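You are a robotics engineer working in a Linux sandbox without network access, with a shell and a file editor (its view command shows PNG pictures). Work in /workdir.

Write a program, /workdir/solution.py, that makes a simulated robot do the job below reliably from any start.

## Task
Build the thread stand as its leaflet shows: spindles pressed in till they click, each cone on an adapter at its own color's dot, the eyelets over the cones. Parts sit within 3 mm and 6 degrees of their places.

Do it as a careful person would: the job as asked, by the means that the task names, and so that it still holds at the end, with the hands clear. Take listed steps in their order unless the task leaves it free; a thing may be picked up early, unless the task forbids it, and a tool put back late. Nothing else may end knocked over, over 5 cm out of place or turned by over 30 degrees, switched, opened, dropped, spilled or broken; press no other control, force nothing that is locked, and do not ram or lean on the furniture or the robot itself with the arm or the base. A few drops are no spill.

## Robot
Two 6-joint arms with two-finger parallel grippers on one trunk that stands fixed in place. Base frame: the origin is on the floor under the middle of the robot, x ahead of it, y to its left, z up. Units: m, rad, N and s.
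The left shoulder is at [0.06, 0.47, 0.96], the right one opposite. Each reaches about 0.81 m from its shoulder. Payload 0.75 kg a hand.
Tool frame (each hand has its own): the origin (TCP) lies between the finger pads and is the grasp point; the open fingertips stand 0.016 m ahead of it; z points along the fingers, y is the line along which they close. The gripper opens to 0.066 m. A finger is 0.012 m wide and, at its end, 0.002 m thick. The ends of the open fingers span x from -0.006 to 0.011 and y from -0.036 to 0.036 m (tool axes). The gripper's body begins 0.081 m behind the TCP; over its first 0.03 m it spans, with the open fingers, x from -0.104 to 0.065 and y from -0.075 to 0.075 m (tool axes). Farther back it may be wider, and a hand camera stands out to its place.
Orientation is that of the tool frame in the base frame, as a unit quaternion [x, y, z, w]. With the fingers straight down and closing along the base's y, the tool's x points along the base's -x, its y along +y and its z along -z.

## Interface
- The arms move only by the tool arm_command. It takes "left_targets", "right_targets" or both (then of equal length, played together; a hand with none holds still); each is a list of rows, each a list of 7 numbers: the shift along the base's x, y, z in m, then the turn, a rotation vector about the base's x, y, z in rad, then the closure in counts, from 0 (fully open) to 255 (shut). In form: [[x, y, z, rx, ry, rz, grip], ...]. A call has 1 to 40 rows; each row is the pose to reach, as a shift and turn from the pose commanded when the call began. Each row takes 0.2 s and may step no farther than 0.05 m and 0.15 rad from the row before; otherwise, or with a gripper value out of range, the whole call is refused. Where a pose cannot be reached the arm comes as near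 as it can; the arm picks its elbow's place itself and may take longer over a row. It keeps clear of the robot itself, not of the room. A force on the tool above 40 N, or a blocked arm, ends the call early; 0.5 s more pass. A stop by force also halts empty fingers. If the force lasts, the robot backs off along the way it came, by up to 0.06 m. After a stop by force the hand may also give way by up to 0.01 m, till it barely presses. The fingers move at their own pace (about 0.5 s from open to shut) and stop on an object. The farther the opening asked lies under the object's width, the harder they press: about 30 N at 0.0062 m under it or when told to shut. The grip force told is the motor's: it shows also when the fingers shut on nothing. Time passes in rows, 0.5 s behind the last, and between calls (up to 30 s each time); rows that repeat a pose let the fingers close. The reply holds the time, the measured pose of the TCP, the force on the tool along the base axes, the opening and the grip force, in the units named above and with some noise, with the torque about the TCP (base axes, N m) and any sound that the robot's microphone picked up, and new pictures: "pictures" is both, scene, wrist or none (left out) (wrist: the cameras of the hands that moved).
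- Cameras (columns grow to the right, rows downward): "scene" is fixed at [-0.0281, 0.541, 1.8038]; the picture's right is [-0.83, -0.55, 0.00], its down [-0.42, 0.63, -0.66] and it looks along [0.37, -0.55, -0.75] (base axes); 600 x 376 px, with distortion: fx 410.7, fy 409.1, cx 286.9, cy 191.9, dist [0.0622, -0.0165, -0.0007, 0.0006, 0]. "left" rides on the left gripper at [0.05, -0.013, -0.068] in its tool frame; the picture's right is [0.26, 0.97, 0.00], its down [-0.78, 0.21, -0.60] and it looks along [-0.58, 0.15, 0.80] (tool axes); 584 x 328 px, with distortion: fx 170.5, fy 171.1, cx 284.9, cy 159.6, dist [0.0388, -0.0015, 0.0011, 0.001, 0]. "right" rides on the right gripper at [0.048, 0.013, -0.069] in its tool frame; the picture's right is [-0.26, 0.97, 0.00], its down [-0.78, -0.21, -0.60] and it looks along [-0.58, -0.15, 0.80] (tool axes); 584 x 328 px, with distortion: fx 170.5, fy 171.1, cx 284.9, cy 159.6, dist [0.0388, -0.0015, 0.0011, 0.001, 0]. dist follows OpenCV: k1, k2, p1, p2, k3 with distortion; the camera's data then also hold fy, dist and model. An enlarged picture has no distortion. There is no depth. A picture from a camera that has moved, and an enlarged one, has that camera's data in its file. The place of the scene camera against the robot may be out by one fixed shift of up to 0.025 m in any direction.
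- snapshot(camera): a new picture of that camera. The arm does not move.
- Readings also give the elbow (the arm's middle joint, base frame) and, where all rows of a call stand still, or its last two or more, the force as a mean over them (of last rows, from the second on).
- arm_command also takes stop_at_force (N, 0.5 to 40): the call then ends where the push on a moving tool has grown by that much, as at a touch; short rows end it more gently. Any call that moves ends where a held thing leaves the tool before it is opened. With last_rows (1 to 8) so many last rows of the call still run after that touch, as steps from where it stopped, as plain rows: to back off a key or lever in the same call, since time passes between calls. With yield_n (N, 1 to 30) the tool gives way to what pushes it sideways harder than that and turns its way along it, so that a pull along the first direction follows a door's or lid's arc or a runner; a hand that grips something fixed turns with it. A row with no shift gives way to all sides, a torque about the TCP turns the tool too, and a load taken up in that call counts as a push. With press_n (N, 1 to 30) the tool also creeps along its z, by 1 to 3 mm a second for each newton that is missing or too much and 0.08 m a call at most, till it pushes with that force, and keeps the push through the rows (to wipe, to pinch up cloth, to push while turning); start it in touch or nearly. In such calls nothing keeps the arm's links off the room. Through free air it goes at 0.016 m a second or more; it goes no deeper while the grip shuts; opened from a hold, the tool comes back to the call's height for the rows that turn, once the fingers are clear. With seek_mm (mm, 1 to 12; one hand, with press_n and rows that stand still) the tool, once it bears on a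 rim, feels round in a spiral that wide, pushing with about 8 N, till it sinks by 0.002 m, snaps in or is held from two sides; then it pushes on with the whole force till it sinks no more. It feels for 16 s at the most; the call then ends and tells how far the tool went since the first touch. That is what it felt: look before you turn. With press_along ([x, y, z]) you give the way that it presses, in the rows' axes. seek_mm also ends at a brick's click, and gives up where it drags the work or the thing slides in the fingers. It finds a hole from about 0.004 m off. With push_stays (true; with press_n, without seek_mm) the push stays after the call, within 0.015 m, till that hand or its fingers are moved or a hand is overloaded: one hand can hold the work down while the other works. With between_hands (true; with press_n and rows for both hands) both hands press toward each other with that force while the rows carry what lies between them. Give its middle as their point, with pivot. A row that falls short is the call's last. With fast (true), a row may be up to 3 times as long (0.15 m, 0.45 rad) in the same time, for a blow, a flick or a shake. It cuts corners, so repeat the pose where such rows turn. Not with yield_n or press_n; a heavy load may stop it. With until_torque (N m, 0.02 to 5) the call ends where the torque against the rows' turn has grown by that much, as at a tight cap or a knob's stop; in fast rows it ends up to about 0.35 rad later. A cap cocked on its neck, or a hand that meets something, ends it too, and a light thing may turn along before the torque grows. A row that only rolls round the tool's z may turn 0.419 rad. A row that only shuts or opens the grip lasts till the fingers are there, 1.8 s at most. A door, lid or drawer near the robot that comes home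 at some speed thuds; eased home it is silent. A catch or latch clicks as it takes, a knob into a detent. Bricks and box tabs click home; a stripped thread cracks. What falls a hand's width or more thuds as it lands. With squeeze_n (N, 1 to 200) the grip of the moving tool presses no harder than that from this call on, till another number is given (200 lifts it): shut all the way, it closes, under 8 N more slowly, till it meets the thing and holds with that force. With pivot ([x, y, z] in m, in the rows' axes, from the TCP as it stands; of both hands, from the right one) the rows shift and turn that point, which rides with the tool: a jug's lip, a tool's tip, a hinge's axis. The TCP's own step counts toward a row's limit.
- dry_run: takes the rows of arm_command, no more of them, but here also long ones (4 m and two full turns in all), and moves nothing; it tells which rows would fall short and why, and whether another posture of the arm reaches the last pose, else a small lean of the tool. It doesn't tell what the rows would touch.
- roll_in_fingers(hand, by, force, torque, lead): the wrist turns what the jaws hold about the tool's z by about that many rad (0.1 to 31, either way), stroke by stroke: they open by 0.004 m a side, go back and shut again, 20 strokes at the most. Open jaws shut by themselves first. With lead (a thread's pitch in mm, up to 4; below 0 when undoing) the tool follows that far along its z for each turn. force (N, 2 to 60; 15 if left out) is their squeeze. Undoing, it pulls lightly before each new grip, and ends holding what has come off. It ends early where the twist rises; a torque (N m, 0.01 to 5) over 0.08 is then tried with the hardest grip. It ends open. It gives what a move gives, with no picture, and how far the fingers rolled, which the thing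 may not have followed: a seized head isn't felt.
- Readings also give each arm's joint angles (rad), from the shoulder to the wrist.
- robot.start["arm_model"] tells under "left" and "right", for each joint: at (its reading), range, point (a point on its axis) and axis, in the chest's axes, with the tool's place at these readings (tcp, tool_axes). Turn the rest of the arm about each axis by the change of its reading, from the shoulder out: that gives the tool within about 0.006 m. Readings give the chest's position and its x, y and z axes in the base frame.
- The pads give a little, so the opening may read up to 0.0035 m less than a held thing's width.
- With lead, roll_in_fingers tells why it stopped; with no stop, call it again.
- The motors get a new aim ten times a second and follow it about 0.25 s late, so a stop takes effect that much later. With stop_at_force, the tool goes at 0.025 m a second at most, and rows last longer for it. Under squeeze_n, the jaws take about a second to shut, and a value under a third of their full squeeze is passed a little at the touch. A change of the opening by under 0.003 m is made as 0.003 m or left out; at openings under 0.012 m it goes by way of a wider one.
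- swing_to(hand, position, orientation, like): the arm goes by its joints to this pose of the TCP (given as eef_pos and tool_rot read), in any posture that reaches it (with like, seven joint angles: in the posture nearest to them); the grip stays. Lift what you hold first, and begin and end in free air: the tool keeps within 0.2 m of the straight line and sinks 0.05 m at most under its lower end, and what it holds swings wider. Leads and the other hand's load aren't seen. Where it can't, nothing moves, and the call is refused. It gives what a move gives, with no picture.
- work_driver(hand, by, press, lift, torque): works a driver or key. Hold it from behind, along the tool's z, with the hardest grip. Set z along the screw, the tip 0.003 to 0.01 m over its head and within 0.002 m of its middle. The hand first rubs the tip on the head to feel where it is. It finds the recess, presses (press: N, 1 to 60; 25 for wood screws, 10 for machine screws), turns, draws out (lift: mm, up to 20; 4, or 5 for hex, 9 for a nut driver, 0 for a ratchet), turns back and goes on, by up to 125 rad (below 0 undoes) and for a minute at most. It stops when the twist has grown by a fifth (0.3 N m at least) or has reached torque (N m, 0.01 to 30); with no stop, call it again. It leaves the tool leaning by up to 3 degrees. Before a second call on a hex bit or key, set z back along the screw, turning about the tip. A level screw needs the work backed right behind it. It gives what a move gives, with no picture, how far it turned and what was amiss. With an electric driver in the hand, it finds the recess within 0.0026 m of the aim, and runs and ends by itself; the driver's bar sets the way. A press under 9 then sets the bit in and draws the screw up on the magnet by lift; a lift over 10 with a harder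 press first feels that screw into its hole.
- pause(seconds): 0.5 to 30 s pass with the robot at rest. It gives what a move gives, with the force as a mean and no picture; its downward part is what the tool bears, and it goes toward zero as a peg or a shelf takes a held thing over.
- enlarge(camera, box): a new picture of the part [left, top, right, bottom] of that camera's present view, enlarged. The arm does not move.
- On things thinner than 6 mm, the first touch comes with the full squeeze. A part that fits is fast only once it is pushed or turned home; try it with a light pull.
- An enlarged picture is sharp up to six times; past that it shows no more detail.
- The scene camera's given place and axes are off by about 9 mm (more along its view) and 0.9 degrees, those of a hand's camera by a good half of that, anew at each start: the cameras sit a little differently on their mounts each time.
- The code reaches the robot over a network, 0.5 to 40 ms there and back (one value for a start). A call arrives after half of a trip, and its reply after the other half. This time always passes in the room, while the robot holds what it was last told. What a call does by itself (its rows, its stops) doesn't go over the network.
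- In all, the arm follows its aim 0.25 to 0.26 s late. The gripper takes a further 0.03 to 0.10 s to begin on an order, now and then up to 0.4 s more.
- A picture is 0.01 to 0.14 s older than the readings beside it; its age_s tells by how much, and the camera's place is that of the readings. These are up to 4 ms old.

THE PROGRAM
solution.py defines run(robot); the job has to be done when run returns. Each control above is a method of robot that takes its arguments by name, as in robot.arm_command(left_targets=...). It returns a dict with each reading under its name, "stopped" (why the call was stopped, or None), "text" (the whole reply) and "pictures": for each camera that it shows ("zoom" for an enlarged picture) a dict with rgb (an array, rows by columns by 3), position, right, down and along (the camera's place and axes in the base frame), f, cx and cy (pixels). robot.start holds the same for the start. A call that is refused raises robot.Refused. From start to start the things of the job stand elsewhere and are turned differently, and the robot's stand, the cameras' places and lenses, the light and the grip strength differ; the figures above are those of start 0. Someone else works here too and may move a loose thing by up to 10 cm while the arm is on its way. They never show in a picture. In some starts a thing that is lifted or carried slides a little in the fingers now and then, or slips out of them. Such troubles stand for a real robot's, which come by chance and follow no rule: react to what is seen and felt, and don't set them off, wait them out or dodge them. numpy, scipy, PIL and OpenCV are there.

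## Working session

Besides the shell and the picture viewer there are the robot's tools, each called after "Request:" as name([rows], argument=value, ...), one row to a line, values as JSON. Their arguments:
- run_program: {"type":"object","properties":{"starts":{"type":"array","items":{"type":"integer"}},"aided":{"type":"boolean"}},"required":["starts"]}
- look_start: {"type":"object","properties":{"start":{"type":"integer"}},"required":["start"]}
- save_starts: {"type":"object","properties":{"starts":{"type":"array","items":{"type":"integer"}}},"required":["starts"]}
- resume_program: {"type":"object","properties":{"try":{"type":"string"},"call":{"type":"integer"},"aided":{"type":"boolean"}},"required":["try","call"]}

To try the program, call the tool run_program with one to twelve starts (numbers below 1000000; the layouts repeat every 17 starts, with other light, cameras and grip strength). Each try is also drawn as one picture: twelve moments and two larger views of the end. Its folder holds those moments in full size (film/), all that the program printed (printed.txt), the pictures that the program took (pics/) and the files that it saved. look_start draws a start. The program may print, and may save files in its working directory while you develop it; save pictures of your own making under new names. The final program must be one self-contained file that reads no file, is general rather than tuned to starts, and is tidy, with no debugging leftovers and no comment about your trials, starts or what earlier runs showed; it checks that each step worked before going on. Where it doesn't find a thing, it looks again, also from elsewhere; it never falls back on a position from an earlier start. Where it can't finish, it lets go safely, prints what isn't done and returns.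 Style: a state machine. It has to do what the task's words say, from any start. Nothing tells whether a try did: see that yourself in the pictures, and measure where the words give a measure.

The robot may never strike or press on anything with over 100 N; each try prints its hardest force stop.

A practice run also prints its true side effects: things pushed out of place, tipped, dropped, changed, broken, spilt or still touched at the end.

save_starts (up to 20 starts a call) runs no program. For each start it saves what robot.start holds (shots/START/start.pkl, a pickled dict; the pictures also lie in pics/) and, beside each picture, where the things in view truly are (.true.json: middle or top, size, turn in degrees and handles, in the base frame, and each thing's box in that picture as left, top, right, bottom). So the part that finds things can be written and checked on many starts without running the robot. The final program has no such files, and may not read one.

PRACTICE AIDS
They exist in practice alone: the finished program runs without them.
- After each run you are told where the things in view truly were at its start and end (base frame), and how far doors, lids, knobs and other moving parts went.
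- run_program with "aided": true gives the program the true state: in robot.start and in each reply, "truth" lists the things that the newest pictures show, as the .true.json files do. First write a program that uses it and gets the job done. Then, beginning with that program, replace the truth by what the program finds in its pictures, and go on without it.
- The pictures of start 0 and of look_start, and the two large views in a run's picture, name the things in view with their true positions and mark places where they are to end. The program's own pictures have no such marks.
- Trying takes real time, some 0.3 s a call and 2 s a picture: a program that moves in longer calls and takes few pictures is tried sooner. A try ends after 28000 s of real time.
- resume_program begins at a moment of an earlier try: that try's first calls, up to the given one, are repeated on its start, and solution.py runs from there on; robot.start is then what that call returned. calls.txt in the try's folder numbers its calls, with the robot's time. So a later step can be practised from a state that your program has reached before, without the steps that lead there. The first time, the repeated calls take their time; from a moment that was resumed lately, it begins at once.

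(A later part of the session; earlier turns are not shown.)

View /workdir/v/a.png

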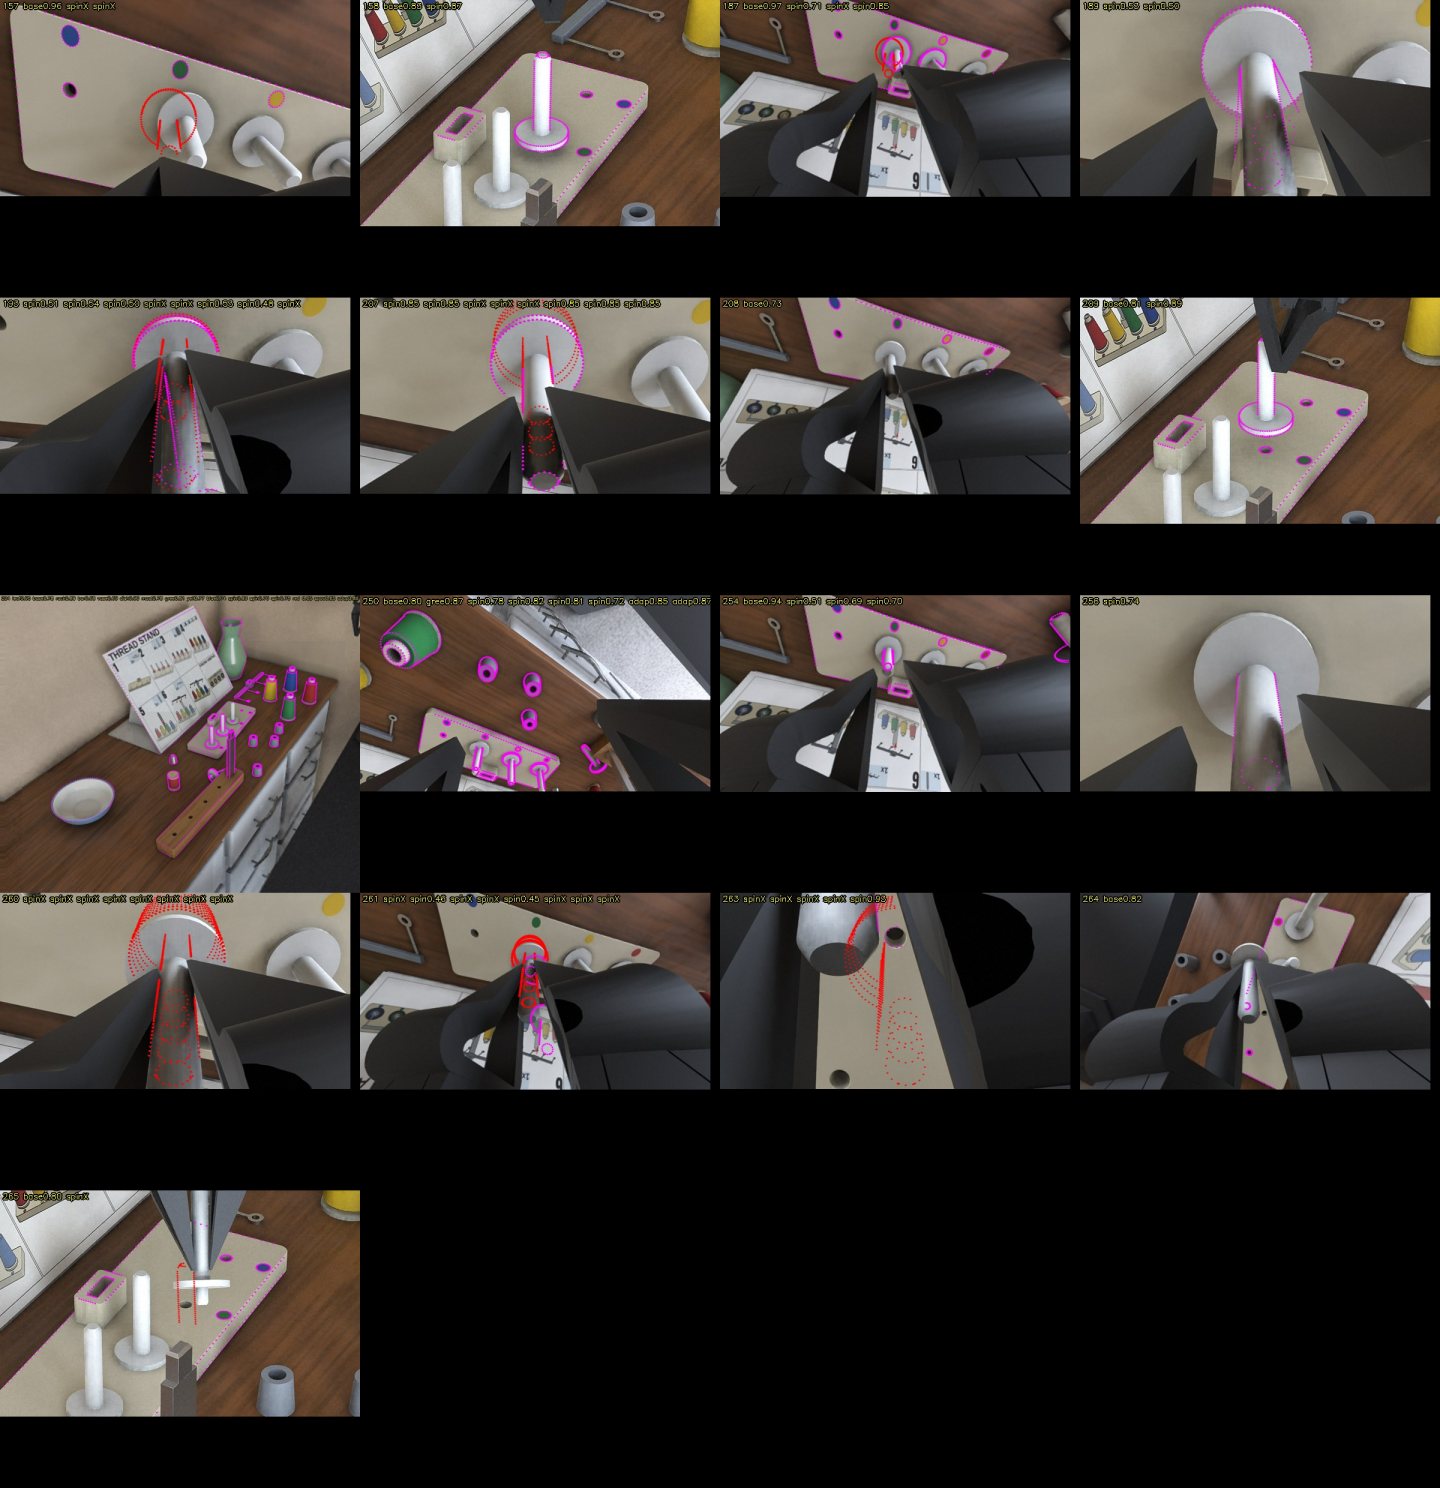

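```bash
cd /workdir/dev; python lg.py 039_start352 20 290 | sed 's/ s\?-\?[0-9.]*\/[0-9.]*\b//g' | cut -c1-260; python lg.py 039_start353 0 195 | sed 's/ s\?-\?[0-9.]*\/[0-9.]*\b//g'| cut -c1-260; grep -n " spool" ../runs/039_start352/log.txt | cut -c1-110 | awk 'NR%2==0' | head -20; grep -c seed ../v/fz1.txt; grep -B12 "!!!" ../v/fz1.txt | grep "!!!\|seed\|moved" | cut -c1-250
```

```text
/workdir/runs/039_start352 
27 PICK spindle R:h41 w11/25 l60 c1.2 t0 | 36 LINE_ xrspin xrspin | 61 PRESS P10:0.1 P15:0.2 <68 heard: snap> P20:0.9* | 71 CHECK
72 PICK spindle L:h18 w11/25 l-60 c1.2 t72 xlbase xlspin xlspin | 82 HAND_ !! #83 DROP spindle left at [0.5  0.11 1.04] row !! hand_over: the left hand was stopped on its way
85 RECOV
85 SURVE xsspoo
107 PICK spindle L:h2 w4/18 l90 c2.3 t102 | 117 HAND_ R:h40 w11/25 l30 c0.9 t92 xrspin xrspin | 131 LINE_ xrspin | 146 PRESS P10:0.4 P15:0.6 <153 heard: snap> P20:1.2* | 156 CHECK
157 PICK spindle L:h2 w4/18 l90 c2.3 t103 | 169 HAND_ R:h40 w11/25 l30 c0.9 t93 | 184 LINE_ xrspin xrspin xrspin | 203 PRESS P10:0.2 <208 heard: snap> P15:1.1* | 211 CHECK
212 PICK spindle | 212 MAKE_
212 PICK mast L:h102 w8/22 l-45 c2.1 t0 xlmast xlmast | 222 SET_D xlmast xlmast
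229 PICK spindle L:h2 w4/12 l90 c3.5 t102 | 238 HAND_ R:h31 w11/25 l15 c0.5 t25 xrspin | 253 LINE_ xrspin xrspin | 266 PRESS P10:0.1 P15:-0.0 P20:0.1 P24:0.8 P28:1.7 P31:9.7 | 282 CHECK !! check_seat: the spindle is not home
288 RECOV
288 SURVE
/workdir/runs/039_start353  | 0 CALIB
6 SURVE xlspin xlspin xlthim
27 PICK spindle R:h24 w11/25 l45 c0.8 t0 | 37 LINE_ | 56 PRESS P10:0.2 P15:-0.0 P20:0.1 <65 heard: snap> P24:0.9* | 68 CHECK
69 PICK spindle L:h24 w11/25 l105 c0.9 t102 | 81 HAND_ R:h50 w11/25 l0 c1.4 t58 | 95 LINE_ xrspin xrspin | 106 PRESS P10:0.1 P15:0.5 P20:0.4 <115 heard: snap> P24:0.9* | 118 CHECK
119 PICK spindle R:h45 w11/21 l-60 c3.5 t70 xrspin xrspin xrspin xrspin xrspin xrspin xrspin | 130 LINE_ xrspin | 146 PRESS P10:0.5 <151 heard: snap> P15:0.7* | 154 CHECK
155 PICK spindle | 155 MAKE_ !! make_room: no spindle is within sight and reach
155 RECOV
155 PICK spindle | 155 MAKE_ !! make_room: no spindle is within sight and reach
155 RECOV
155 SURVE xsleaf xsspin
178 PICK spindle L:h2 w4/18 l90 c3.2 t102 | 190 HAND_ !! #191 DROP spindle left at [0.47 0.01 1.04] row <192 heard: thud> !! hand_over: the left hand was stopped on its way
193 RECOV
193 SURVE xsleaf xlspin
40:   #16 left spool sh0.70 cov0.95 sup21 d[-1.6  0.6  0.  -0.2 -0.1  0.1]
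246:   #93 scene spool FAILED
268:   #98 left spool sh0.61 cov0.87 sup18 d[ 0.   0.1  0.  -0.   0.   0. ]
776:   #298 left spool sh0.71 cov0.88 sup36 d[-0.1  0.  -0.1 -0.  -0.  -0. ]
1227:   #460 scene spool sh0.70 cov0.89 sup57 d[-0. -0. -0. -0. -0.  0.]
1691:   #623 scene spool sh0.69 cov0.89 sup57 d[ 0. -0. -0. -0. -0.  0.]
17
mast    !!! MAKE_ROOM no mast is within sight and reach
#### seed 106
moved green cone [ 0.39 -0.39] 
moved adapter [ 0.41 -0.01] 
moved adapter [ 0.39 -0.06] drop
spindle !!! MAKE_ROOM no spindle is within sight and reach
```

```bash
cd /workdir; ls; ls dev bak; wc -l dev/*.py; cat v/fz1.txt | tail -40; pgrep -fa fuzz
```

```text
bak
data
dev
fzcode
lst.py
mont.py
pics
runs
shots
solution.py
start0
v
bak:
dev_026
dev_030
dev_033
dev_036
solution_v1.py

dev:
__pycache__
a1.py
arm.py
b1.py
belief.py
bench.py
build.py
c1.py
c2.py
c3.py
c4.py
c5.py
c6.py
c7.py
c8.py
dbg.py
dg.py
dr.py
e1.py
e2.py
e3.py
e4.py
e5.py
ed.py
f1.py
f2.py
f3.py
f4.py
f5.py
f6.py
f7.py
final.py
fuzz.py
g1.py
g2.py
g3.py
g4.py
g5.py
g6.py
g7.py
g8.py
geo.py
harness.py
job.py
k1.py
k2.py
k3.py
kin.py
kin_006_start7.pkl
kin_old.py
kinds.py
lg.py
m1.py
m2.py
m3.py
m4.py
meas.py
ov.py
p1.py
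paper.py
plan.py
pp.sh
r1.py
r2.py
r3.py
r4.py
r5.py
rp.py
s1.py
s2.py
s3.py
shapes.py
sol_dev.py
sol_drop.py
t1.py
t2.py
t3.py
t4.py
t5.py
t6.py
t7.py
top.py
topv.py
tt.py
v1.py
v2.py
vis.py
vis_old.py
x1.py
xl.py
    18 dev/a1.py
   188 dev/arm.py
    17 dev/b1.py
   138 dev/belief.py
   320 dev/bench.py
    24 dev/build.py
    55 dev/c1.py
    19 dev/c2.py
     9 dev/c3.py
    23 dev/c4.py
     8 dev/c5.py
    13 dev/c6.py
     9 dev/c7.py
     9 dev/c8.py
    18 dev/dbg.py
    23 dev/dg.py
    18 dev/dr.py
    24 dev/e1.py
    85 dev/e2.py
    18 dev/e3.py
    33 dev/e4.py
    78 dev/e5.py
     4 dev/ed.py
    12 dev/f1.py
    16 dev/f2.py
     4 dev/f3.py
    22 dev/f4.py
     8 dev/f5.py
   173 dev/f6.py
    68 dev/f7.py
  2405 dev/final.py
    59 dev/fuzz.py
    31 dev/g1.py
    25 dev/g2.py
    11 dev/g3.py
    30 dev/g4.py
    15 dev/g5.py
    24 dev/g6.py
    23 dev/g7.py
     4 dev/g8.py
    71 dev/geo.py
   109 dev/harness.py
   567 dev/job.py
    45 dev/k1.py
    22 dev/k2.py
    33 dev/k3.py
    64 dev/kin.py
    60 dev/kin_old.py
   117 dev/kinds.py
    23 dev/lg.py
    32 dev/m1.py
    51 dev/m2.py
    61 dev/m3.py
    31 dev/m4.py
    51 dev/meas.py
     9 dev/ov.py
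     7 dev/p1.py
    49 dev/paper.py
   395 dev/plan.py
    17 dev/r1.py
    24 dev/r2.py
    23 dev/r3.py
     6 dev/r4.py
    12 dev/r5.py
    55 dev/rp.py
    59 dev/s1.py
    35 dev/s2.py
    44 dev/s3.py
   257 dev/shapes.py
     4 dev/sol_dev.py
     4 dev/sol_drop.py
    13 dev/t1.py
    11 dev/t2.py
     8 dev/t3.py
    11 dev/t4.py
    17 dev/t5.py
     8 dev/t6.py
     5 dev/t7.py
    12 dev/top.py
    13 dev/topv.py
    13 dev/tt.py
    17 dev/v1.py
    17 dev/v2.py
   321 dev/vis.py
   168 dev/vis_old.py
    19 dev/x1.py
    38 dev/xl.py
  7109 total
bar     pick 3.8 R:h19 w32/42 l30 c3.5 seat 0.2 q[ 0.6 0.4 1. -0.4 1.3 0.8]
cpu 68
#### seed 117
moved blue cone [ 0.42 -0.59] 
moved adapter [ 0.36 -0.1 ] drop
moved adapter [ 0.4  -0.21] drop
== L15
spindle pick 7.4 39s pick 6.8 7s pick 6.8 2s pick 6.8 L:h24 w11/25 l120 c1.7 pass 1.8[0.18 0.04 0.12] 5s R:h50 w11/25 l30 c1.4 seat 0.2 q[ 0.8 0.5 1.2 0.  0.9 -0.1]
spindle pick 7.3 7s pick 6.8 pick 6.8 3s L:h24 w11/25 l105 c0.9 pass 1.8[0.18 0.03 0.12] 8s R:h50 w11/25 l15 c1.4 seat 0.1 q[ 0.7 0.5 1.1 0.  1.3 -0.1]
spindle pick 7.3 7s pick 7.3 4s L:h19 w11/25 l60 c1.7 pass 3.2[0.13 0.07 0.15] R:h54 w11/25 l45 c1.9 seat 0.5 q[ 0.7 0.1 1.9 -0.6 0.5 0.9]
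spindle pick 7.9 4s L:h17 w11/19 l90 c2.3 pass 3.1[0.2  0.01 0.13] 6s R:h40 w11/25 l15 c0.9 seat 0.1 q[ 0.5 0.2 1.6 0.  1.1 -0.1]
adapter pick 2.5 R:h24 w22/36 l30 c1.9 seat 0.6 q[ 0.7 0.5 1.1 0.2 1. -0.4]
adapter pick 11.2 5s pick 4.8 2s pick 1.8 R:h19 w22/36 l15 c1.2 seat 0.5 q[ 0.7 0.5 1.1 0.  1.3 -0.1]
adapter pick 11.2 5s pick 4.8 2s R:h18 w22/36 l-45 c1.1 seat 1.0 q[ 0.8 0.2 1.8 -0.8 0.8 -1.9]
adapter pick 5.2 3s R:h18 w22/36 l-45 c1.1 seat 1.4 q[ 0.7 0.  1.9 -0.8 0.6 -2. ]
red con pick 0.7 R:h55 w34/48 l30 c0.4 seat 0.2 q[ 0.8 0.5 1.2 0.  1. -0. ]
yellow  pick 0.6 R:h55 w34/48 l15 c0.5 seat 0.1 q[ 0.7 0.5 1.1 0.  1.3 -0.1]
green c pick 0.5 R:h55 w34/48 l15 c0.5 seat 0.1 q[ 0.6 0.3 1.3 -0.  1.2 0. ]
blue co pick 1.2 R:h56 w34/48 l45 c0.5 seat 0.5 q[ 0.3 0.  1.9 0.6 0.6 -0.9]
mast    pick 2.0 R:h99 w24/38 l-45 c1.1 seat 0.7 q[ 0.8 0.3 1.4 -0.7 0.9 -2.1]
bar     pick 3.7 R:h19 w32/42 l30 c3.5 seat 0.3 q[ 0.7 0.5 0.9 -0.3 1.4 0.7]
cpu 131
#### seed 118
moved red cone [ 0.4  -0.51] drop
== L16
spindle pick 5.7 4s pick 5.7 24s L:h24 w11/25 l105 c0.9 pass 1.9[0.17 0.03 0.12] 6s R:h50 w11/25 l15 c1.4 seat 0.2 q[ 0.7 0.6 0.9 -0.  1.4 0.1]
spindle pick 4.2 R:h41 w11/25 l75 c1.3 seat 2.4 q[ 0.9 0.5 1.7 -1.6 1.1 2.1]
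spindle pick 9.1 6s L:h17 w11/21 l90 c3.0 pass 2.0[0.19 0.05 0.14] 6s R:h40 w11/25 l15 c0.9 seat 0.1 q[ 0.5 0.4 1.4 0.  1.1 -0.1]
spindle pick 12.2 R:h17 w11/21 l90 c3.0 LAY 8.4[ 0.44 -0.29] yaw70 pick 3.3 R:h19 w11/25 l60 c1.7 seat 1.3 q[ 0.7 0.2 2.1 -1.5 0.7 2. ]
adapter pick 1.8 pick 1.8 R:h19 w22/36 l15 c1.2 seat 0.7 q[ 0.7 0.6 0.8 0.  1.4 -0.2]
adapter pick 1.6 R:h19 w22/36 l15 c1.2 seat 0.5 q[ 0.6 0.5 1.1 0.1 1.3 -0.3]
adapter pick 1.5 pick 1.5 R:h19 w22/36 l0 c1.1 seat 0.4 q[ 0.5 0.6 0.9 -0.  1.7 -0.6]
adapter pick 1.5 R:h19 w22/36 l0 c1.1 seat 0.4 q[ 0.4 0.5 1.1 -0.  1.6 -0.7]
red con pick 3.6 R:h58 w34/48 l-60 c1.1 seat 1.0 q[ 1.  0.4 1.6 -1.2 0.8 -1.5]
yellow  pick 0.5 R:h55 w34/48 l15 c0.5 seat 0.1 q[ 0.6 0.5 1.1 -0.  1.3 0. ]
green c pick 0.5 R:h55 w34/48 l15 c0.5 seat 0.1 q[ 0.5 0.4 1.3 0.  1.3 -0.1]
blue co pick 0.5 R:h55 w34/48 l15 c0.5 seat 0.1 q[ 0.4 0.3 1.4 -0.  1.2 0.1]
mast    pick 2.1 R:h99 w24/38 l-45 c1.1 seat 0.7 q[ 0.7 0.3 1.4 -0.6 0.8 -2.3]
bar     pick 3.7 R:h19 w32/42 l30 c3.5 seat 0.3 q[ 0.6 0.4 0.9 -0.3 1.3 0.6]
cpu 80
```

```bash
cd /workdir/dev; cat bench.py
```

```text
from arm import *
from kinds import *
from itertools import permutations

# ---------------------------------------------------------------- keeping track of the table

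SURE = 0.55
# The table's far left corner is for the chest of drawers: it is neither searched nor entered.
CORNER = Shape(grain=40.0).box(300, 500, 0, 250), shift(0.79, 0.63, TABLE)
SUPPORTS = {"base": PLATE_TOP, "rack": RACK_TOP}
HANDLED = (SPINDLE, ADAPTER, CONE, MAST, BAR)
RACKED = {"mast": [RACK_SLOT], "spindle": RACK_HOLES}
# How a spindle stands whose peg has caught in a hole: leaning till the rim of its flange bears.
ASKEW = [flat(0, 0, 0, yaw) @ pose(rot(EY * lean)) @ shift(z=FLANGE_RADIUS * np.tan(lean))
         for lean in np.array([7, 15, 24]) * DEG for yaw in np.arange(0, 360, 20) * DEG]


class Bench:
    """The robot's arms and cameras, and all that they have found on the table."""

    def __init__(self, robot):
        self.belief, self.things = Belief(), []
        self.arms = [Arm(self.belief, robot, side) for side in ("left", "right")]
        self.overview = Camera(self.belief, robot, "scene")
        self.front, self.back, self.wall = 0.2, 0.9, -0.8
        self.give = 0.0  # how far the fingers may shove a small, light thing

    def other(self, arm):
        return self.arms[arm is self.arms[0]]

    def all(self, name):
        return [thing for thing in self.things if thing.kind.name == name and thing.present]

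    def one(self, name):
        return next(iter(self.all(name)), None)

    def loose(self, name):
        return [thing for thing in self.all(name) if not thing.parent]

    def mislaid(self):
        """The kinds of the things that are no longer where they were, and of the parts that are missing."""
        return [kind for kind in KINDS.values() if any(thing.kind is kind and thing.misses for thing in self.things)
                or kind.shape in HANDLED and len(self.all(kind.name)) < kind.count]

    def complete(self):
        """Whether all that is to be handled, and all that is tall enough to be in the way, has been found."""
        return all(len(self.all(kind.name)) == kind.count for kind in KINDS.values()
                   if kind.shape in HANDLED or kind.shape.bounds[1][2] > 0.1)

    def obstacles(self, *but):
        """The solids to keep clear of, those that may have gone included."""
        return [thing.solid for thing in self.things if thing not in but] + [CORNER]

    def solids(self, *but):
        return [thing.solid for thing in self.things if thing.present and thing not in but] + [CORNER]

    def blockers(self, camera, *but):
        """What may hide things from a camera; of its own arm, only the fingers are in front of it."""
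        parts = [arm.body()[:1 if arm is camera.arm else None] for arm in self.arms]
        return self.solids(*but) + sum(parts, [])

    def calibrate_hand(self, arm):
        """Learn where the hand's camera sits from how it sees the open fingers."""
        tips = Thing(self.belief, Kind("fingers", fingers(arm.width), "black", least_cover=0.2), np.eye(4),
                     spread(0, 0), arm)
        ends = tips.corners[tips.kind.shape.vertices[:, 2] > 0]
        near = np.r_[ends, ends - arm.pose[:3, 2] * 0.025]
        return all([arm.camera.measure(arm.camera.take(points), tips, []) for points in (None, near)])

    def panorama(self):
        """One sharp picture of the whole table from the fixed camera."""
        camera = self.overview
        whole = camera.shoot()
        self.find_table(camera.develop(whole))
        ends = np.linspace(self.wall, 0.42, 7)
        tiles = [camera.shoot(box_corners((self.front, a, TABLE), (self.front + 0.33, b, TABLE + 0.05)))
                 for a, b in zip(ends, ends[1:])]
        region = box_corners((self.front - 0.03, self.wall, TABLE), (self.back, 0.42, TABLE + 0.25))
        return camera.develop(mosaic(whole, tiles, region))

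    def find_table(self, picture):
        """Where the table's front edge and the wall at its right end are."""
        picture.pose = self.overview.pose
        mask = cv2.morphologyEx((picture.likeness("table") > 0.5).astype(np.uint8), cv2.MORPH_OPEN, np.ones((3, 3)))
        x, y, _ = picture.on_level(np.c_[columns, rows], TABLE).T
        near = (x > 0.15) & (x < 1.0) & (y > -0.95) & (y < 0.4)
        if near.sum() > 200:
            self.front, self.back = np.percentile(x[near], (0.7, 99))
            self.wall = np.percentile(y[near & (x < 0.65)], 0.5)

    def in_view(self, camera, picture, thing):
        """The share of a thing that the picture should show, unless it is too small there to tell."""
        shape, T = thing.solid
        if shape.ball[1] * picture.f[0] < 12 * np.linalg.norm(thing.middle - picture.eye):
            return 0.0
        return len(core_in_view(picture, shape, T, self.blockers(camera, thing))) / len(shape.core)

    def measure(self, camera, picture, thing):
        found = camera.measure(picture, thing, self.blockers(camera, thing))
        if found:
            thing.quality, thing.misses = max(thing.quality, found.share * found.cover), 0
        return found

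    def track(self, camera, picture, thing, doubts, slides=()):
        """Measure a thing, and again allowing for each doubt or slide; such a fit counts if it is clearly better."""
        before, outcomes, still = self.belief.saved(), [], np.zeros(6)
        cases = [(still, 0), *((slide, doubts[0]) for slide in slides), *((still, doubt) for doubt in doubts)]
        for k, (step, doubt) in enumerate(cases):
            self.belief.restore(before)
            thing.nudge(step)
            thing.loosen(doubt)
            found = self.measure(camera, picture, thing)
            if found:
                outcomes.append((merit(found) * found.share / (1.25 if k else 1), k, found, self.belief.saved()))
            if found and found.share > (0.88 if len(slides) else 0.7):
                break
        _, _, found, after = max(outcomes, default=(0, 0, None, self.belief.saved()))
        self.belief.restore(after)
        picture.pose = camera.pose
        return found

    def review(self, camera, picture, things):
        """Measure those that the picture should show, and count a miss for a loose one that is plainly not there."""
        shown = {thing: self.in_view(camera, picture, thing) for thing in things}
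        due = sorted((thing for thing in things if shown[thing] > 0.35),
                     key=lambda thing: -thing.quality * thing.kind.shape.ball[1])
        before, outcomes = self.belief.saved(), []
        # The first one measured sets the view for the others; where many of them then fail, another goes first.
        for first in range(3):
            self.belief.restore(before)
            failed = [thing for thing in due[first:] + due[:first] if not self.measure(camera, picture, thing)]
            outcomes.append((sum(thing.quality for thing in failed), first, failed, self.belief.saved()))
            if len(due) < first + 3 or sum(thing.quality > SURE for thing in failed) < 2:
                break
        _, _, failed, after = min(outcomes)
        self.belief.restore(after)
        picture.pose = camera.pose
        for thing in failed:
            if shown[thing] > 0.7 and not thing.parent:
                self.miss(thing)

    def miss(self, thing):
        thing.quality, thing.misses = 0.0, thing.misses + 1
        if thing.misses > 3 and thing.kind.name != "base":
            self.things.remove(thing)

    def study(self, camera, picture):
        self.review(camera, picture, self.things)
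        self.look_for(camera, picture, KINDS.values())

    def look_for(self, camera, picture, kinds):
        """Look in a picture for those things of these kinds that are not known surely."""
        for kind in kinds:
            if kind.name in RACKED:
                self.look_in_rack(camera, picture, kind)
            if sum(thing.quality > SURE or bool(thing.parent) for thing in self.all(kind.name)) < kind.count:
                self.look_on_table(camera, picture, kind)

    def enter(self, camera, picture, kind, seen, level):
        """Add a thing that has just been sighted; where that makes one too many, the least sure one gives way."""
        thing = Thing(self.belief, kind, kind.settled(seen, level), kind.doubt(seen, 0.04))
        found = camera.measure(picture, thing, self.blockers(camera), seen)
        if found:
            thing.quality = found.share * found.cover
            self.things.append(thing)
            alike = [other for other in self.things if other.kind is kind]
            if len(alike) > kind.count:
                unsure = [other for other in alike if other.misses or not other.parent]
                self.replace(min(unsure, key=lambda other: other.quality), thing)

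    def replace(self, old, new):
        self.things.remove(old)
        for thing in self.things:
            if thing.parent is old:
                thing.parent = new

    def look_in_rack(self, camera, picture, kind):
        for rack in self.all("rack"):
            doubt = spread((2 * MM, 4 * MM, 0), (0.7 * DEG, 0.7 * DEG, 2 * DEG), rack.pose[:3, :3])
            for T in (rack.pose @ twin @ shift(*place) for twin in rack.kind.twins for place in RACKED[kind.name]):
                blockers = self.blockers(camera)
                if self.has_room(picture, kind, T, blockers, rack):
                    found = fit(picture, kind.shape, kind.paint, T, doubt, blockers, 1)
                    if kind.matches(found) and self.has_room(picture, kind, found.pose, blockers, rack):
                        self.enter(camera, picture, kind, found.pose, T[2, 3])

    def look_on_table(self, camera, picture, kind):
        """Explain the patches of a kind's colour that no known thing accounts for, the largest first."""
        known, spent = self.accounted_for(camera, picture, kind), ~picture.over(self.front, self.back, self.wall)
        for _ in range(2 * kind.count + 2):
            blob = self.largest_blob(picture, kind, ~(known | spent))
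            if blob is None:
                return
            found, level = self.explain(camera, picture, kind, blob, known)
            if found:
                self.enter(camera, picture, kind, found.pose, level)
                known |= grown(picture.silhouette(kind.shape, found.pose), 2)
            else:
                spent |= blob

    def dot_colours(self, camera, picture):
        """The colours of the base's dots in the order of its holes, or None unless the picture leaves no doubt."""
        base = self.one("base")
        dots = apply(base.pose, DOTS)
        pixels = picture.project(dots)
        shown = picture.inside(pixels, 3) & ~hidden_by(self.blockers(camera, base), picture.eye, dots)
        likeness = np.array([sample(picture.likeness(colour), pixels) for colour in COLOURS]) * shown
        order = max(permutations(range(4)), key=lambda order: likeness[order, range(4)].sum())
        return [COLOURS[k] for k in order] if (likeness[order, range(4)] > 0.15).sum() >= 3 else None

    def accounted_for(self, camera, picture, kind):
        """The pixels of known things, but for those on a flat top that look more like a thing of this kind."""
        known = np.zeros((picture.height, picture.width), bool)
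        for thing in (thing for thing in self.things if thing.present):
            own = picture.silhouette(*thing.solid)
            if thing.kind.name in SUPPORTS and kind.shape in HANDLED:
                own &= picture.likeness(kind.paint) < np.maximum(picture.likeness(thing.kind.paint), 0.5)
            known |= grown(own, int(thing.kind.roughness * picture.f[0] / np.linalg.norm(thing.middle - picture.eye)))
        for solid in self.blockers(camera, *self.things):
            known |= picture.silhouette(*solid)
        return grown(known, 2)

    def largest_blob(self, picture, kind, free):
        """The largest patch of the kind's colour that could be a good part of such a thing."""
        seeds = ((picture.likeness(kind.paint) > 0.5) & free).astype(np.uint8)
        _, labels, stats, middles = cv2.connectedComponentsWithStats(seeds)
        for k in 1 + np.argsort(-stats[1:, cv2.CC_STAT_AREA])[:12]:
            x, y, _ = picture.on_level(middles[k], TABLE + kind.shape.ball[0][2])[0]
            whole = picture.silhouette(kind.shape, shift(x, y) @ kind.rests[0]).sum()
            if stats[k, cv2.CC_STAT_AREA] > max(0.12 * whole, 25):
                return labels == k
        return None

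    def in_holes(self, picture, kind, blob):
        """The poses of a spindle that is caught in one of the holes near a patch of the picture."""
        holes = [base.pose @ shift(*hole) for base in self.all("base") for hole in HOLES]
        holes += [rack.pose @ twin @ shift(*hole) for rack in self.all("rack") for twin in rack.kind.twins
                  for hole in RACK_HOLES]
        middle = np.argwhere(blob).mean(0)[::-1]
        return [hole @ askew for hole in holes for askew in ASKEW if kind.shape is SPINDLE
                and np.linalg.norm(picture.on_level(middle, hole[2, 3] + 0.02) - hole[:3, 3]) < 0.04]

    def levels(self, picture, kind, blob):
        """The heights of the tops on which a patch of the picture may lie."""
        middle, levels = np.argwhere(blob).mean(0)[::-1], [TABLE]
        for name, top in SUPPORTS.items():
            for support in self.all(name) if kind.shape in HANDLED else []:
                point = picture.on_level(middle, TABLE + top + 0.012) - EZ * 0.014
                levels += [TABLE + top] if support.kind.shape.distance(apply(inv(support.pose), point)) < 0.01 else []
        return levels

    def explain(self, camera, picture, kind, blob, known):
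        """The best fit of a resting thing of this kind to a patch of its colour, if any will do, and its level."""
        blockers, fits = self.blockers(camera), [(0, 0, None, TABLE)]
        for T in self.guesses(picture, kind, blob, known):
            if self.has_room(picture, kind, T, blockers) and spill(picture, kind, T, known) < kind.most_spill + 0.25:
                sideways = 0.002 + 0.06 * kind.shape.ball[1] + 2 * kind.roughness
                doubt = kind.doubt(T, sideways) + camera.level_doubt(T[:3, 3])
                found = fit(picture, kind.shape, kind.paint, T, doubt, blockers, 2)
                beside = spill(picture, kind, found.pose, known) / kind.most_spill
                if kind.matches(found) and beside < 1 and self.has_room(picture, kind, found.pose, blockers):
                    usual = np.allclose(T[2], kind.rests[0][2])
                    fits.append((merit(found) * (1 - 0.4 * beside) * (4 + usual), len(fits), found, kind.level(T)))
        return max(fits)[2:]

    def guesses(self, picture, kind, blob, known):
        """For each top and for the holes, the few resting poses in which the thing accounts for most of its colour."""
        likeness, beyond = picture.likeness(kind.paint), ~picture.over(self.front, self.back, self.wall)
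        hope = likeness * np.where(beyond, 1 - 0.7 * likeness.mean(where=beyond) if beyond.any() else 1, 1)
        hope = cv2.GaussianBlur(np.where(known, 0.4, hope).astype(np.float32), (0, 0), 1.5)
        hope[[0, -1]] = hope[:, [0, -1]] = 0.3
        tilts, guesses = kind.tilts + kind.leanings, []
        groups = [([T for tilt in tilts for T in placings(picture, kind, tilt, level, blob, hope)], 3 * len(tilts))
                  for level in self.levels(picture, kind, blob)] + [(self.in_holes(picture, kind, blob), 2)]
        for poses, count in ((np.array(poses), min(count, 8)) for poses, count in groups if poses):
            masks = (picture.silhouette(kind.shape, T) for T in poses)
            gains = [(hope[mask] - 0.4).sum() * (blob[mask].sum() > 0.08 * mask.sum()) for mask in masks]
            gains = gains * (poses[:, 0, 3] > self.front)
            places = np.c_[poses[:, :2, 3] / kind.shape.ball[1], 2 * poses[:, :3, 2], poses[:, :2, 1] * (not kind.round)]
            chosen = distinct(np.arange(len(poses)), places, gains, 0.5, count)
            guesses += [poses[k] for k in chosen if gains[k] > max(0.6 * gains.max(), 0)]
        if kind.symmetry == 1 and kind.most_yaw == np.pi:
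            middles = [apply(T, kind.shape.core.mean(0)) for T in guesses]
            guesses += [flat(2 * x, 2 * y, 0, np.pi) @ T for T, (x, y, _) in zip(guesses, middles)]
        return guesses

    def has_room(self, picture, kind, T, blockers, *but):
        """Whether most of such a thing would be in plain view, and not inside another one."""
        core = apply(T, kind.shape.core)
        skins = {other.shape: 2 * other.roughness for other in KINDS.values()}
        return (len(core_in_view(picture, kind.shape, T, blockers)) > 0.5 * len(core)
                and all((shape.distance(apply(inv(S), core)) < skins.get(shape, 0) - 0.8 * MM).mean() < 0.2
                        for shape, S in self.solids(*but)))


def placings(picture, kind, tilt, level, blob, hope):
    """Poses at rest with that tilt which put the thing onto the blob, and most of it onto hopeful pixels."""
    rng, rest = np.random.default_rng(0), shift(z=level - TABLE) @ kind.resting(tilt)
    turns, radius = bool(tilt % 180) or not kind.round, kind.shape.ball[1]
    core, n = apply(rest, kind.shape.core[::2]), 4000 if turns else 400
    rays, yaws = picture.rays(rng.choice(np.argwhere(blob)[:, ::-1], n)), rng.uniform(-1, 1, n) * kind.most_yaw * turns
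    pinned = np.einsum("nij,nj->ni", turn(0, 1, yaws), rng.choice(core, n))
    offsets = picture.eye + rays * ((pinned[:, 2] - picture.eye[2]) / rays[:, 2])[:, None] - pinned
    tries = np.c_[offsets[:, :2], yaws]
    for stray in (0.12, 0.05, 0):
        points = core @ turn(0, 1, -tries[:, 2]) + tries[:, None] * (1, 1, 0)
        places = np.c_[tries[:, :2] / radius, np.cos(tries[:, 2]), np.sin(tries[:, 2])]
        best = distinct(tries, places, sample(hope, picture.project(points)).mean(1), 0.2, 16)
        jitter = rng.normal(size=(40, 1, 3)) * (radius, radius, turns) * stray
        tries = np.r_[best, (best + jitter).reshape(-1, 3)]
    return [flat(x, y, 0, yaw) @ rest for x, y, yaw in best]


def spill(picture, kind, T, known):
    """How much that looks like the thing lies round it; a true sighting stands out from its surroundings."""
    own = picture.silhouette(kind.shape, T)
    ring = grown(own, 6) & ~grown(own, 2)
    alike = np.where(known | (kind.shape is not MAST), picture.likeness(kind.paint), picture.likeness(kind.sheen))
    return alike[ring].sum() / max(ring.sum(), 1)
```

```bash
cd /workdir/dev; cat kinds.py; cat belief.py
```

```text
from belief import *
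from dataclasses import dataclass

# ---------------------------------------------------------------- the things on the table


def upright(T):
    return T[2, 2] > np.cos(5 * DEG)


@dataclass(frozen=True, eq=False)
class Kind:
    """A sort of thing, with the tilts (degrees) at which it rests, the usual first, or leans on something."""
    name: str
    shape: Shape
    paint: str
    count: int = 1
    tilts: tuple = (0,)
    leanings: tuple = ()
    symmetry: int = 24
    least_share: float = 0.45
    least_cover: float = 0.45
    most_spill: float = 0.25
    most_yaw: float = np.pi
    roughness: float = 0.15 * MM

    @property
    def round(self):
        return self.symmetry > 2

    @property
    def sheen(self):
        """What it may look like in deep shade, or where it mirrors its neighbours."""
        return "pale" if self.paint in ("white", "grey", "steel", "beige") else self.paint

    @property
    def twins(self):
        """The turns that leave it as it is."""
        return np.array([flat(0, 0, 0, 2 * np.pi * k / self.symmetry) for k in range(self.symmetry)])

    @property
    def model_doubt(self):
        return spread(self.roughness, 9 * self.roughness)

    def matches(self, found):
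        return found.share > self.least_share and found.cover > self.least_cover and found.support > 8

    def tracks(self, found):
        """Where a thing is expected just there, a good outline will do without its colour."""
        coloured = found.share > self.least_share and found.share ** 2 * found.cover > 0.08
        return (coloured or found.share > 0.6) and found.support > 8

    def resting(self, tilt):
        """Its pose on the table at the room's origin, tilted about its y, or about its x where the tilt is negative."""
        R = rot((EY if tilt > 0 else EX) * tilt * DEG)
        lowest = (self.shape.vertices @ R[2]).min() if tilt else 0.0
        return pose(R, (0, 0, TABLE - lowest))

    @property
    def rests(self):
        return [self.resting(tilt) for tilt in self.tilts]

    def level(self, T):
        """The level on which it rests in that pose."""
        return T[2, 3] if upright(T) else apply(T, self.shape.vertices)[:, 2].min()

    def settled(self, T, level):
        """The pose nearest to T in which it rests on that level."""
        return flat(T[0, 3], T[1, 3], level, yaw_of(T)) if upright(T) else shift(z=level - self.level(T)) @ T

    def doubt(self, T, sideways):
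        """Covariance of its pose where it has been sighted, resting on whatever it rests on."""
        if upright(T):
            return spread((sideways, sideways, 0.3 * MM), (0.1 * DEG, 0.1 * DEG, 0 if self.round else 4 * DEG))
        corners = self.shape.vertices @ T[:3, :3].T
        across = unit(np.cross(EZ, T[:3, 2]) + 1e-9 * EY)
        return spread((sideways, sideways, 1.2 * MM), (0, 5 * DEG, 5 * DEG),
                      np.c_[np.cross(across, EZ), across, EZ], corners[corners[:, 2].argmin()])


class Thing(Frame):
    def __init__(self, belief, kind, T, cov, parent=None):
        super().__init__(belief, T, cov, parent)
        self.kind, self.quality, self.misses = kind, 0.0, 0

    @property
    def present(self):
        """Whether it, and whatever it sits on, was there at the last look."""
        return not self.misses and (not isinstance(self.parent, Thing) or self.parent.present)

    @property
    def solid(self):
        return self.kind.shape, self.pose

    @property
    def middle(self):
        return apply(self.pose, self.kind.shape.ball[0])

    @property
    def corners(self):
        return apply(self.pose, self.kind.shape.vertices)


COLOURS = ("red", "yellow", "green", "blue")
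KINDS = {kind.name: kind for kind in (
    Kind("base", BASE, "beige", symmetry=1, most_spill=0.35),
    Kind("rack", RACK, "wood", symmetry=2, least_share=0.3),
    Kind("leaflet", LEAFLET, "white", symmetry=1, least_share=0.3, most_spill=1, most_yaw=0.5, roughness=4 * MM),
    Kind("vase", VASE, "mint", least_share=0.3, roughness=4 * MM),
    Kind("dish", DISH, "white", least_share=0.35, roughness=2 * MM),
    *(Kind(colour + " cone", CONE, colour, tilts=(0, 96), least_share=0.4) for colour in COLOURS),
    Kind("spool", SPOOL, "red tan", roughness=MM),
    Kind("bar", BAR, "grey", tilts=(0, 164), symmetry=1, least_share=0.4),
    Kind("mast", MAST, "steel", tilts=(-90, 90), symmetry=2, least_share=0.43),
    Kind("spindle", SPINDLE, "white", 4, (102,), (70, 37, 55, 86, 116)),
    Kind("adapter", ADAPTER, "grey", 4, (0, 95, 180)),
    Kind("thimble", THIMBLE, "steel", least_share=0.3, least_cover=0.35, roughness=MM))}
from vis import *
from kin import *

# ---------------------------------------------------------------- what is where, and how surely


class Belief:
    """One Kalman filter over the arms' joint offsets, the cameras' mounts and the poses of all things."""

    def __init__(self):
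        self.frames, self.cov = [], np.zeros((0, 0))

    def add(self, frame):
        self.frames.append(frame)
        self.cov = np.pad(self.cov, (0, 6))
        return slice(len(self.cov) - 6, len(self.cov))

    def saved(self):
        return self.cov.copy(), [dict(vars(frame)) for frame in self.frames]

    def restore(self, saved):
        self.cov = saved[0].copy()
        for frame, state in zip(self.frames, saved[1]):
            vars(frame).update(state)

    def relation(self, thing, viewer):
        """How a thing's pose against the viewer depends on the error terms, and its covariance."""
        point = thing.pose[:3, 3]
        H = thing.slope(point) - viewer.slope(point)
        return H, H @ self.cov @ H.T

    def learn(self, H, info, pull, noise):
        """Take in a measurement of H @ errors plus noise, given as its information matrix and vector."""
        gain = self.cov @ H.T @ np.linalg.inv(np.eye(6) + info @ (H @ self.cov @ H.T + noise))
        step = gain @ pull
        self.cov = self.cov - gain @ info @ H @ self.cov
        self.cov = (self.cov + self.cov.T) / 2
        for frame in self.frames:
            frame.nudge(step[frame.index])


class Frame:
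    """A pose that is estimated, in the room or riding on a parent frame."""

    def __init__(self, belief, T, cov, parent=None):
        self.belief, self.index = belief, belief.add(self)
        self.put(T, cov, parent)

    def put(self, T, cov, parent=None):
        """Forget what was known; T and cov are in the parent's axes."""
        self.local, self.parent = T, parent
        self.belief.cov[self.index] = 0
        self.belief.cov[:, self.index] = 0
        self.loosen(cov)

    def loosen(self, cov):
        self.belief.cov[self.index, self.index] += cov

    def nudge(self, d):
        self.local = moved(self.local, d)

    @property
    def pose(self):
        return self.parent.pose @ self.local if self.parent else self.local

    def slope(self, point):
        """The shift and turn at a point riding on this frame, for each error term."""
        J = self.parent.slope(point) if self.parent else np.zeros((6, len(self.belief.cov)))
        axes = self.parent.pose[:3, :3] if self.parent else np.eye(3)
        J[:, self.index] = leverage_at(point - self.pose[:3, 3], axes)
        return J


class Camera(Frame):
    """A camera whose true mount is learnt from what it sees."""

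    def __init__(self, belief, robot, name, arm=None):
        self.robot, self.name, self.arm, self.casts = robot, name, arm, []
        self.view = Picture(robot.start["pictures"][name])
        if arm:
            self.told_mount = inv(arm.reading) @ self.view.pose
            super().__init__(belief, self.told_mount, spread(5 * MM, 0.6 * DEG), arm)
        else:
            super().__init__(belief, self.view.pose, spread(14 * MM, 0.8 * DEG))

    def pixels(self, points):
        self.view.pose = self.pose
        return self.view.project(points)

    def level_doubt(self, point):
        """Covariance of the table's height and slant at a point, as this camera sees it."""
        J = self.slope(point) * np.c_[[0, 0, 1, 1, 1, 0]]
        return J @ self.belief.cov @ J.T

    def shoot(self, points=None):
        """The data of a new picture: the whole view, or enlarged to what it takes to show the points."""
        size = np.array([self.view.width, self.view.height])
        part = 1.0
        if points is not None:
            pixels = self.pixels(points).clip(0, size)
            part = max((np.ptp(pixels, axis=0) / size).max() * 1.05, 1 / 6)
        if part > 0.8:
            return self.robot.snapshot(camera=self.name)["pictures"][self.name]
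        corner = ((pixels.min(0) + pixels.max(0) - part * size) / 2).clip(0, size * (1 - part))
        box = [int(v) for v in np.r_[corner, corner + part * size]]
        return self.robot.enlarge(camera=self.name, box=box)["pictures"]["zoom"]

    def develop(self, data):
        """The picture, with the camera's estimated pose and its colour cast."""
        picture = Picture(data)
        if self.arm:
            self.arm.creep_to(picture.pose @ inv(self.told_mount))
        picture.pose = self.pose
        table = picture.table_tone()
        if table is not None:
            self.casts.append(table)
        if self.casts:
            picture.cast[:2] = np.median(self.casts, axis=0)[:2]
        picture.cast[2] = picture.cast[2] if table is None else table[2]
        return picture

    def take(self, points=None):
        return self.develop(self.shoot(points))

    def measure(self, picture, thing, blockers, seen=None):
        """Fit the thing to a picture just taken and, if it is really there, learn from that."""
        picture.pose, T, kind = self.pose, thing.pose, thing.kind
        H, doubt = self.belief.relation(thing, self)
        doubt = 1.5 * doubt + kind.model_doubt
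        found = (fit(picture, kind.shape, kind.sheen, T, doubt, blockers) if seen is None
                 else refine(picture, kind.shape, kind.paint, seen, T, doubt, blockers))
        step = gap(found.pose, T)
        pull = np.linalg.solve(doubt, step)
        if not kind.tracks(found) or step @ pull > 25:
            return None
        self.belief.learn(H, found.info, pull + found.info @ step, kind.model_doubt)
        picture.pose = self.pose
        return found
```

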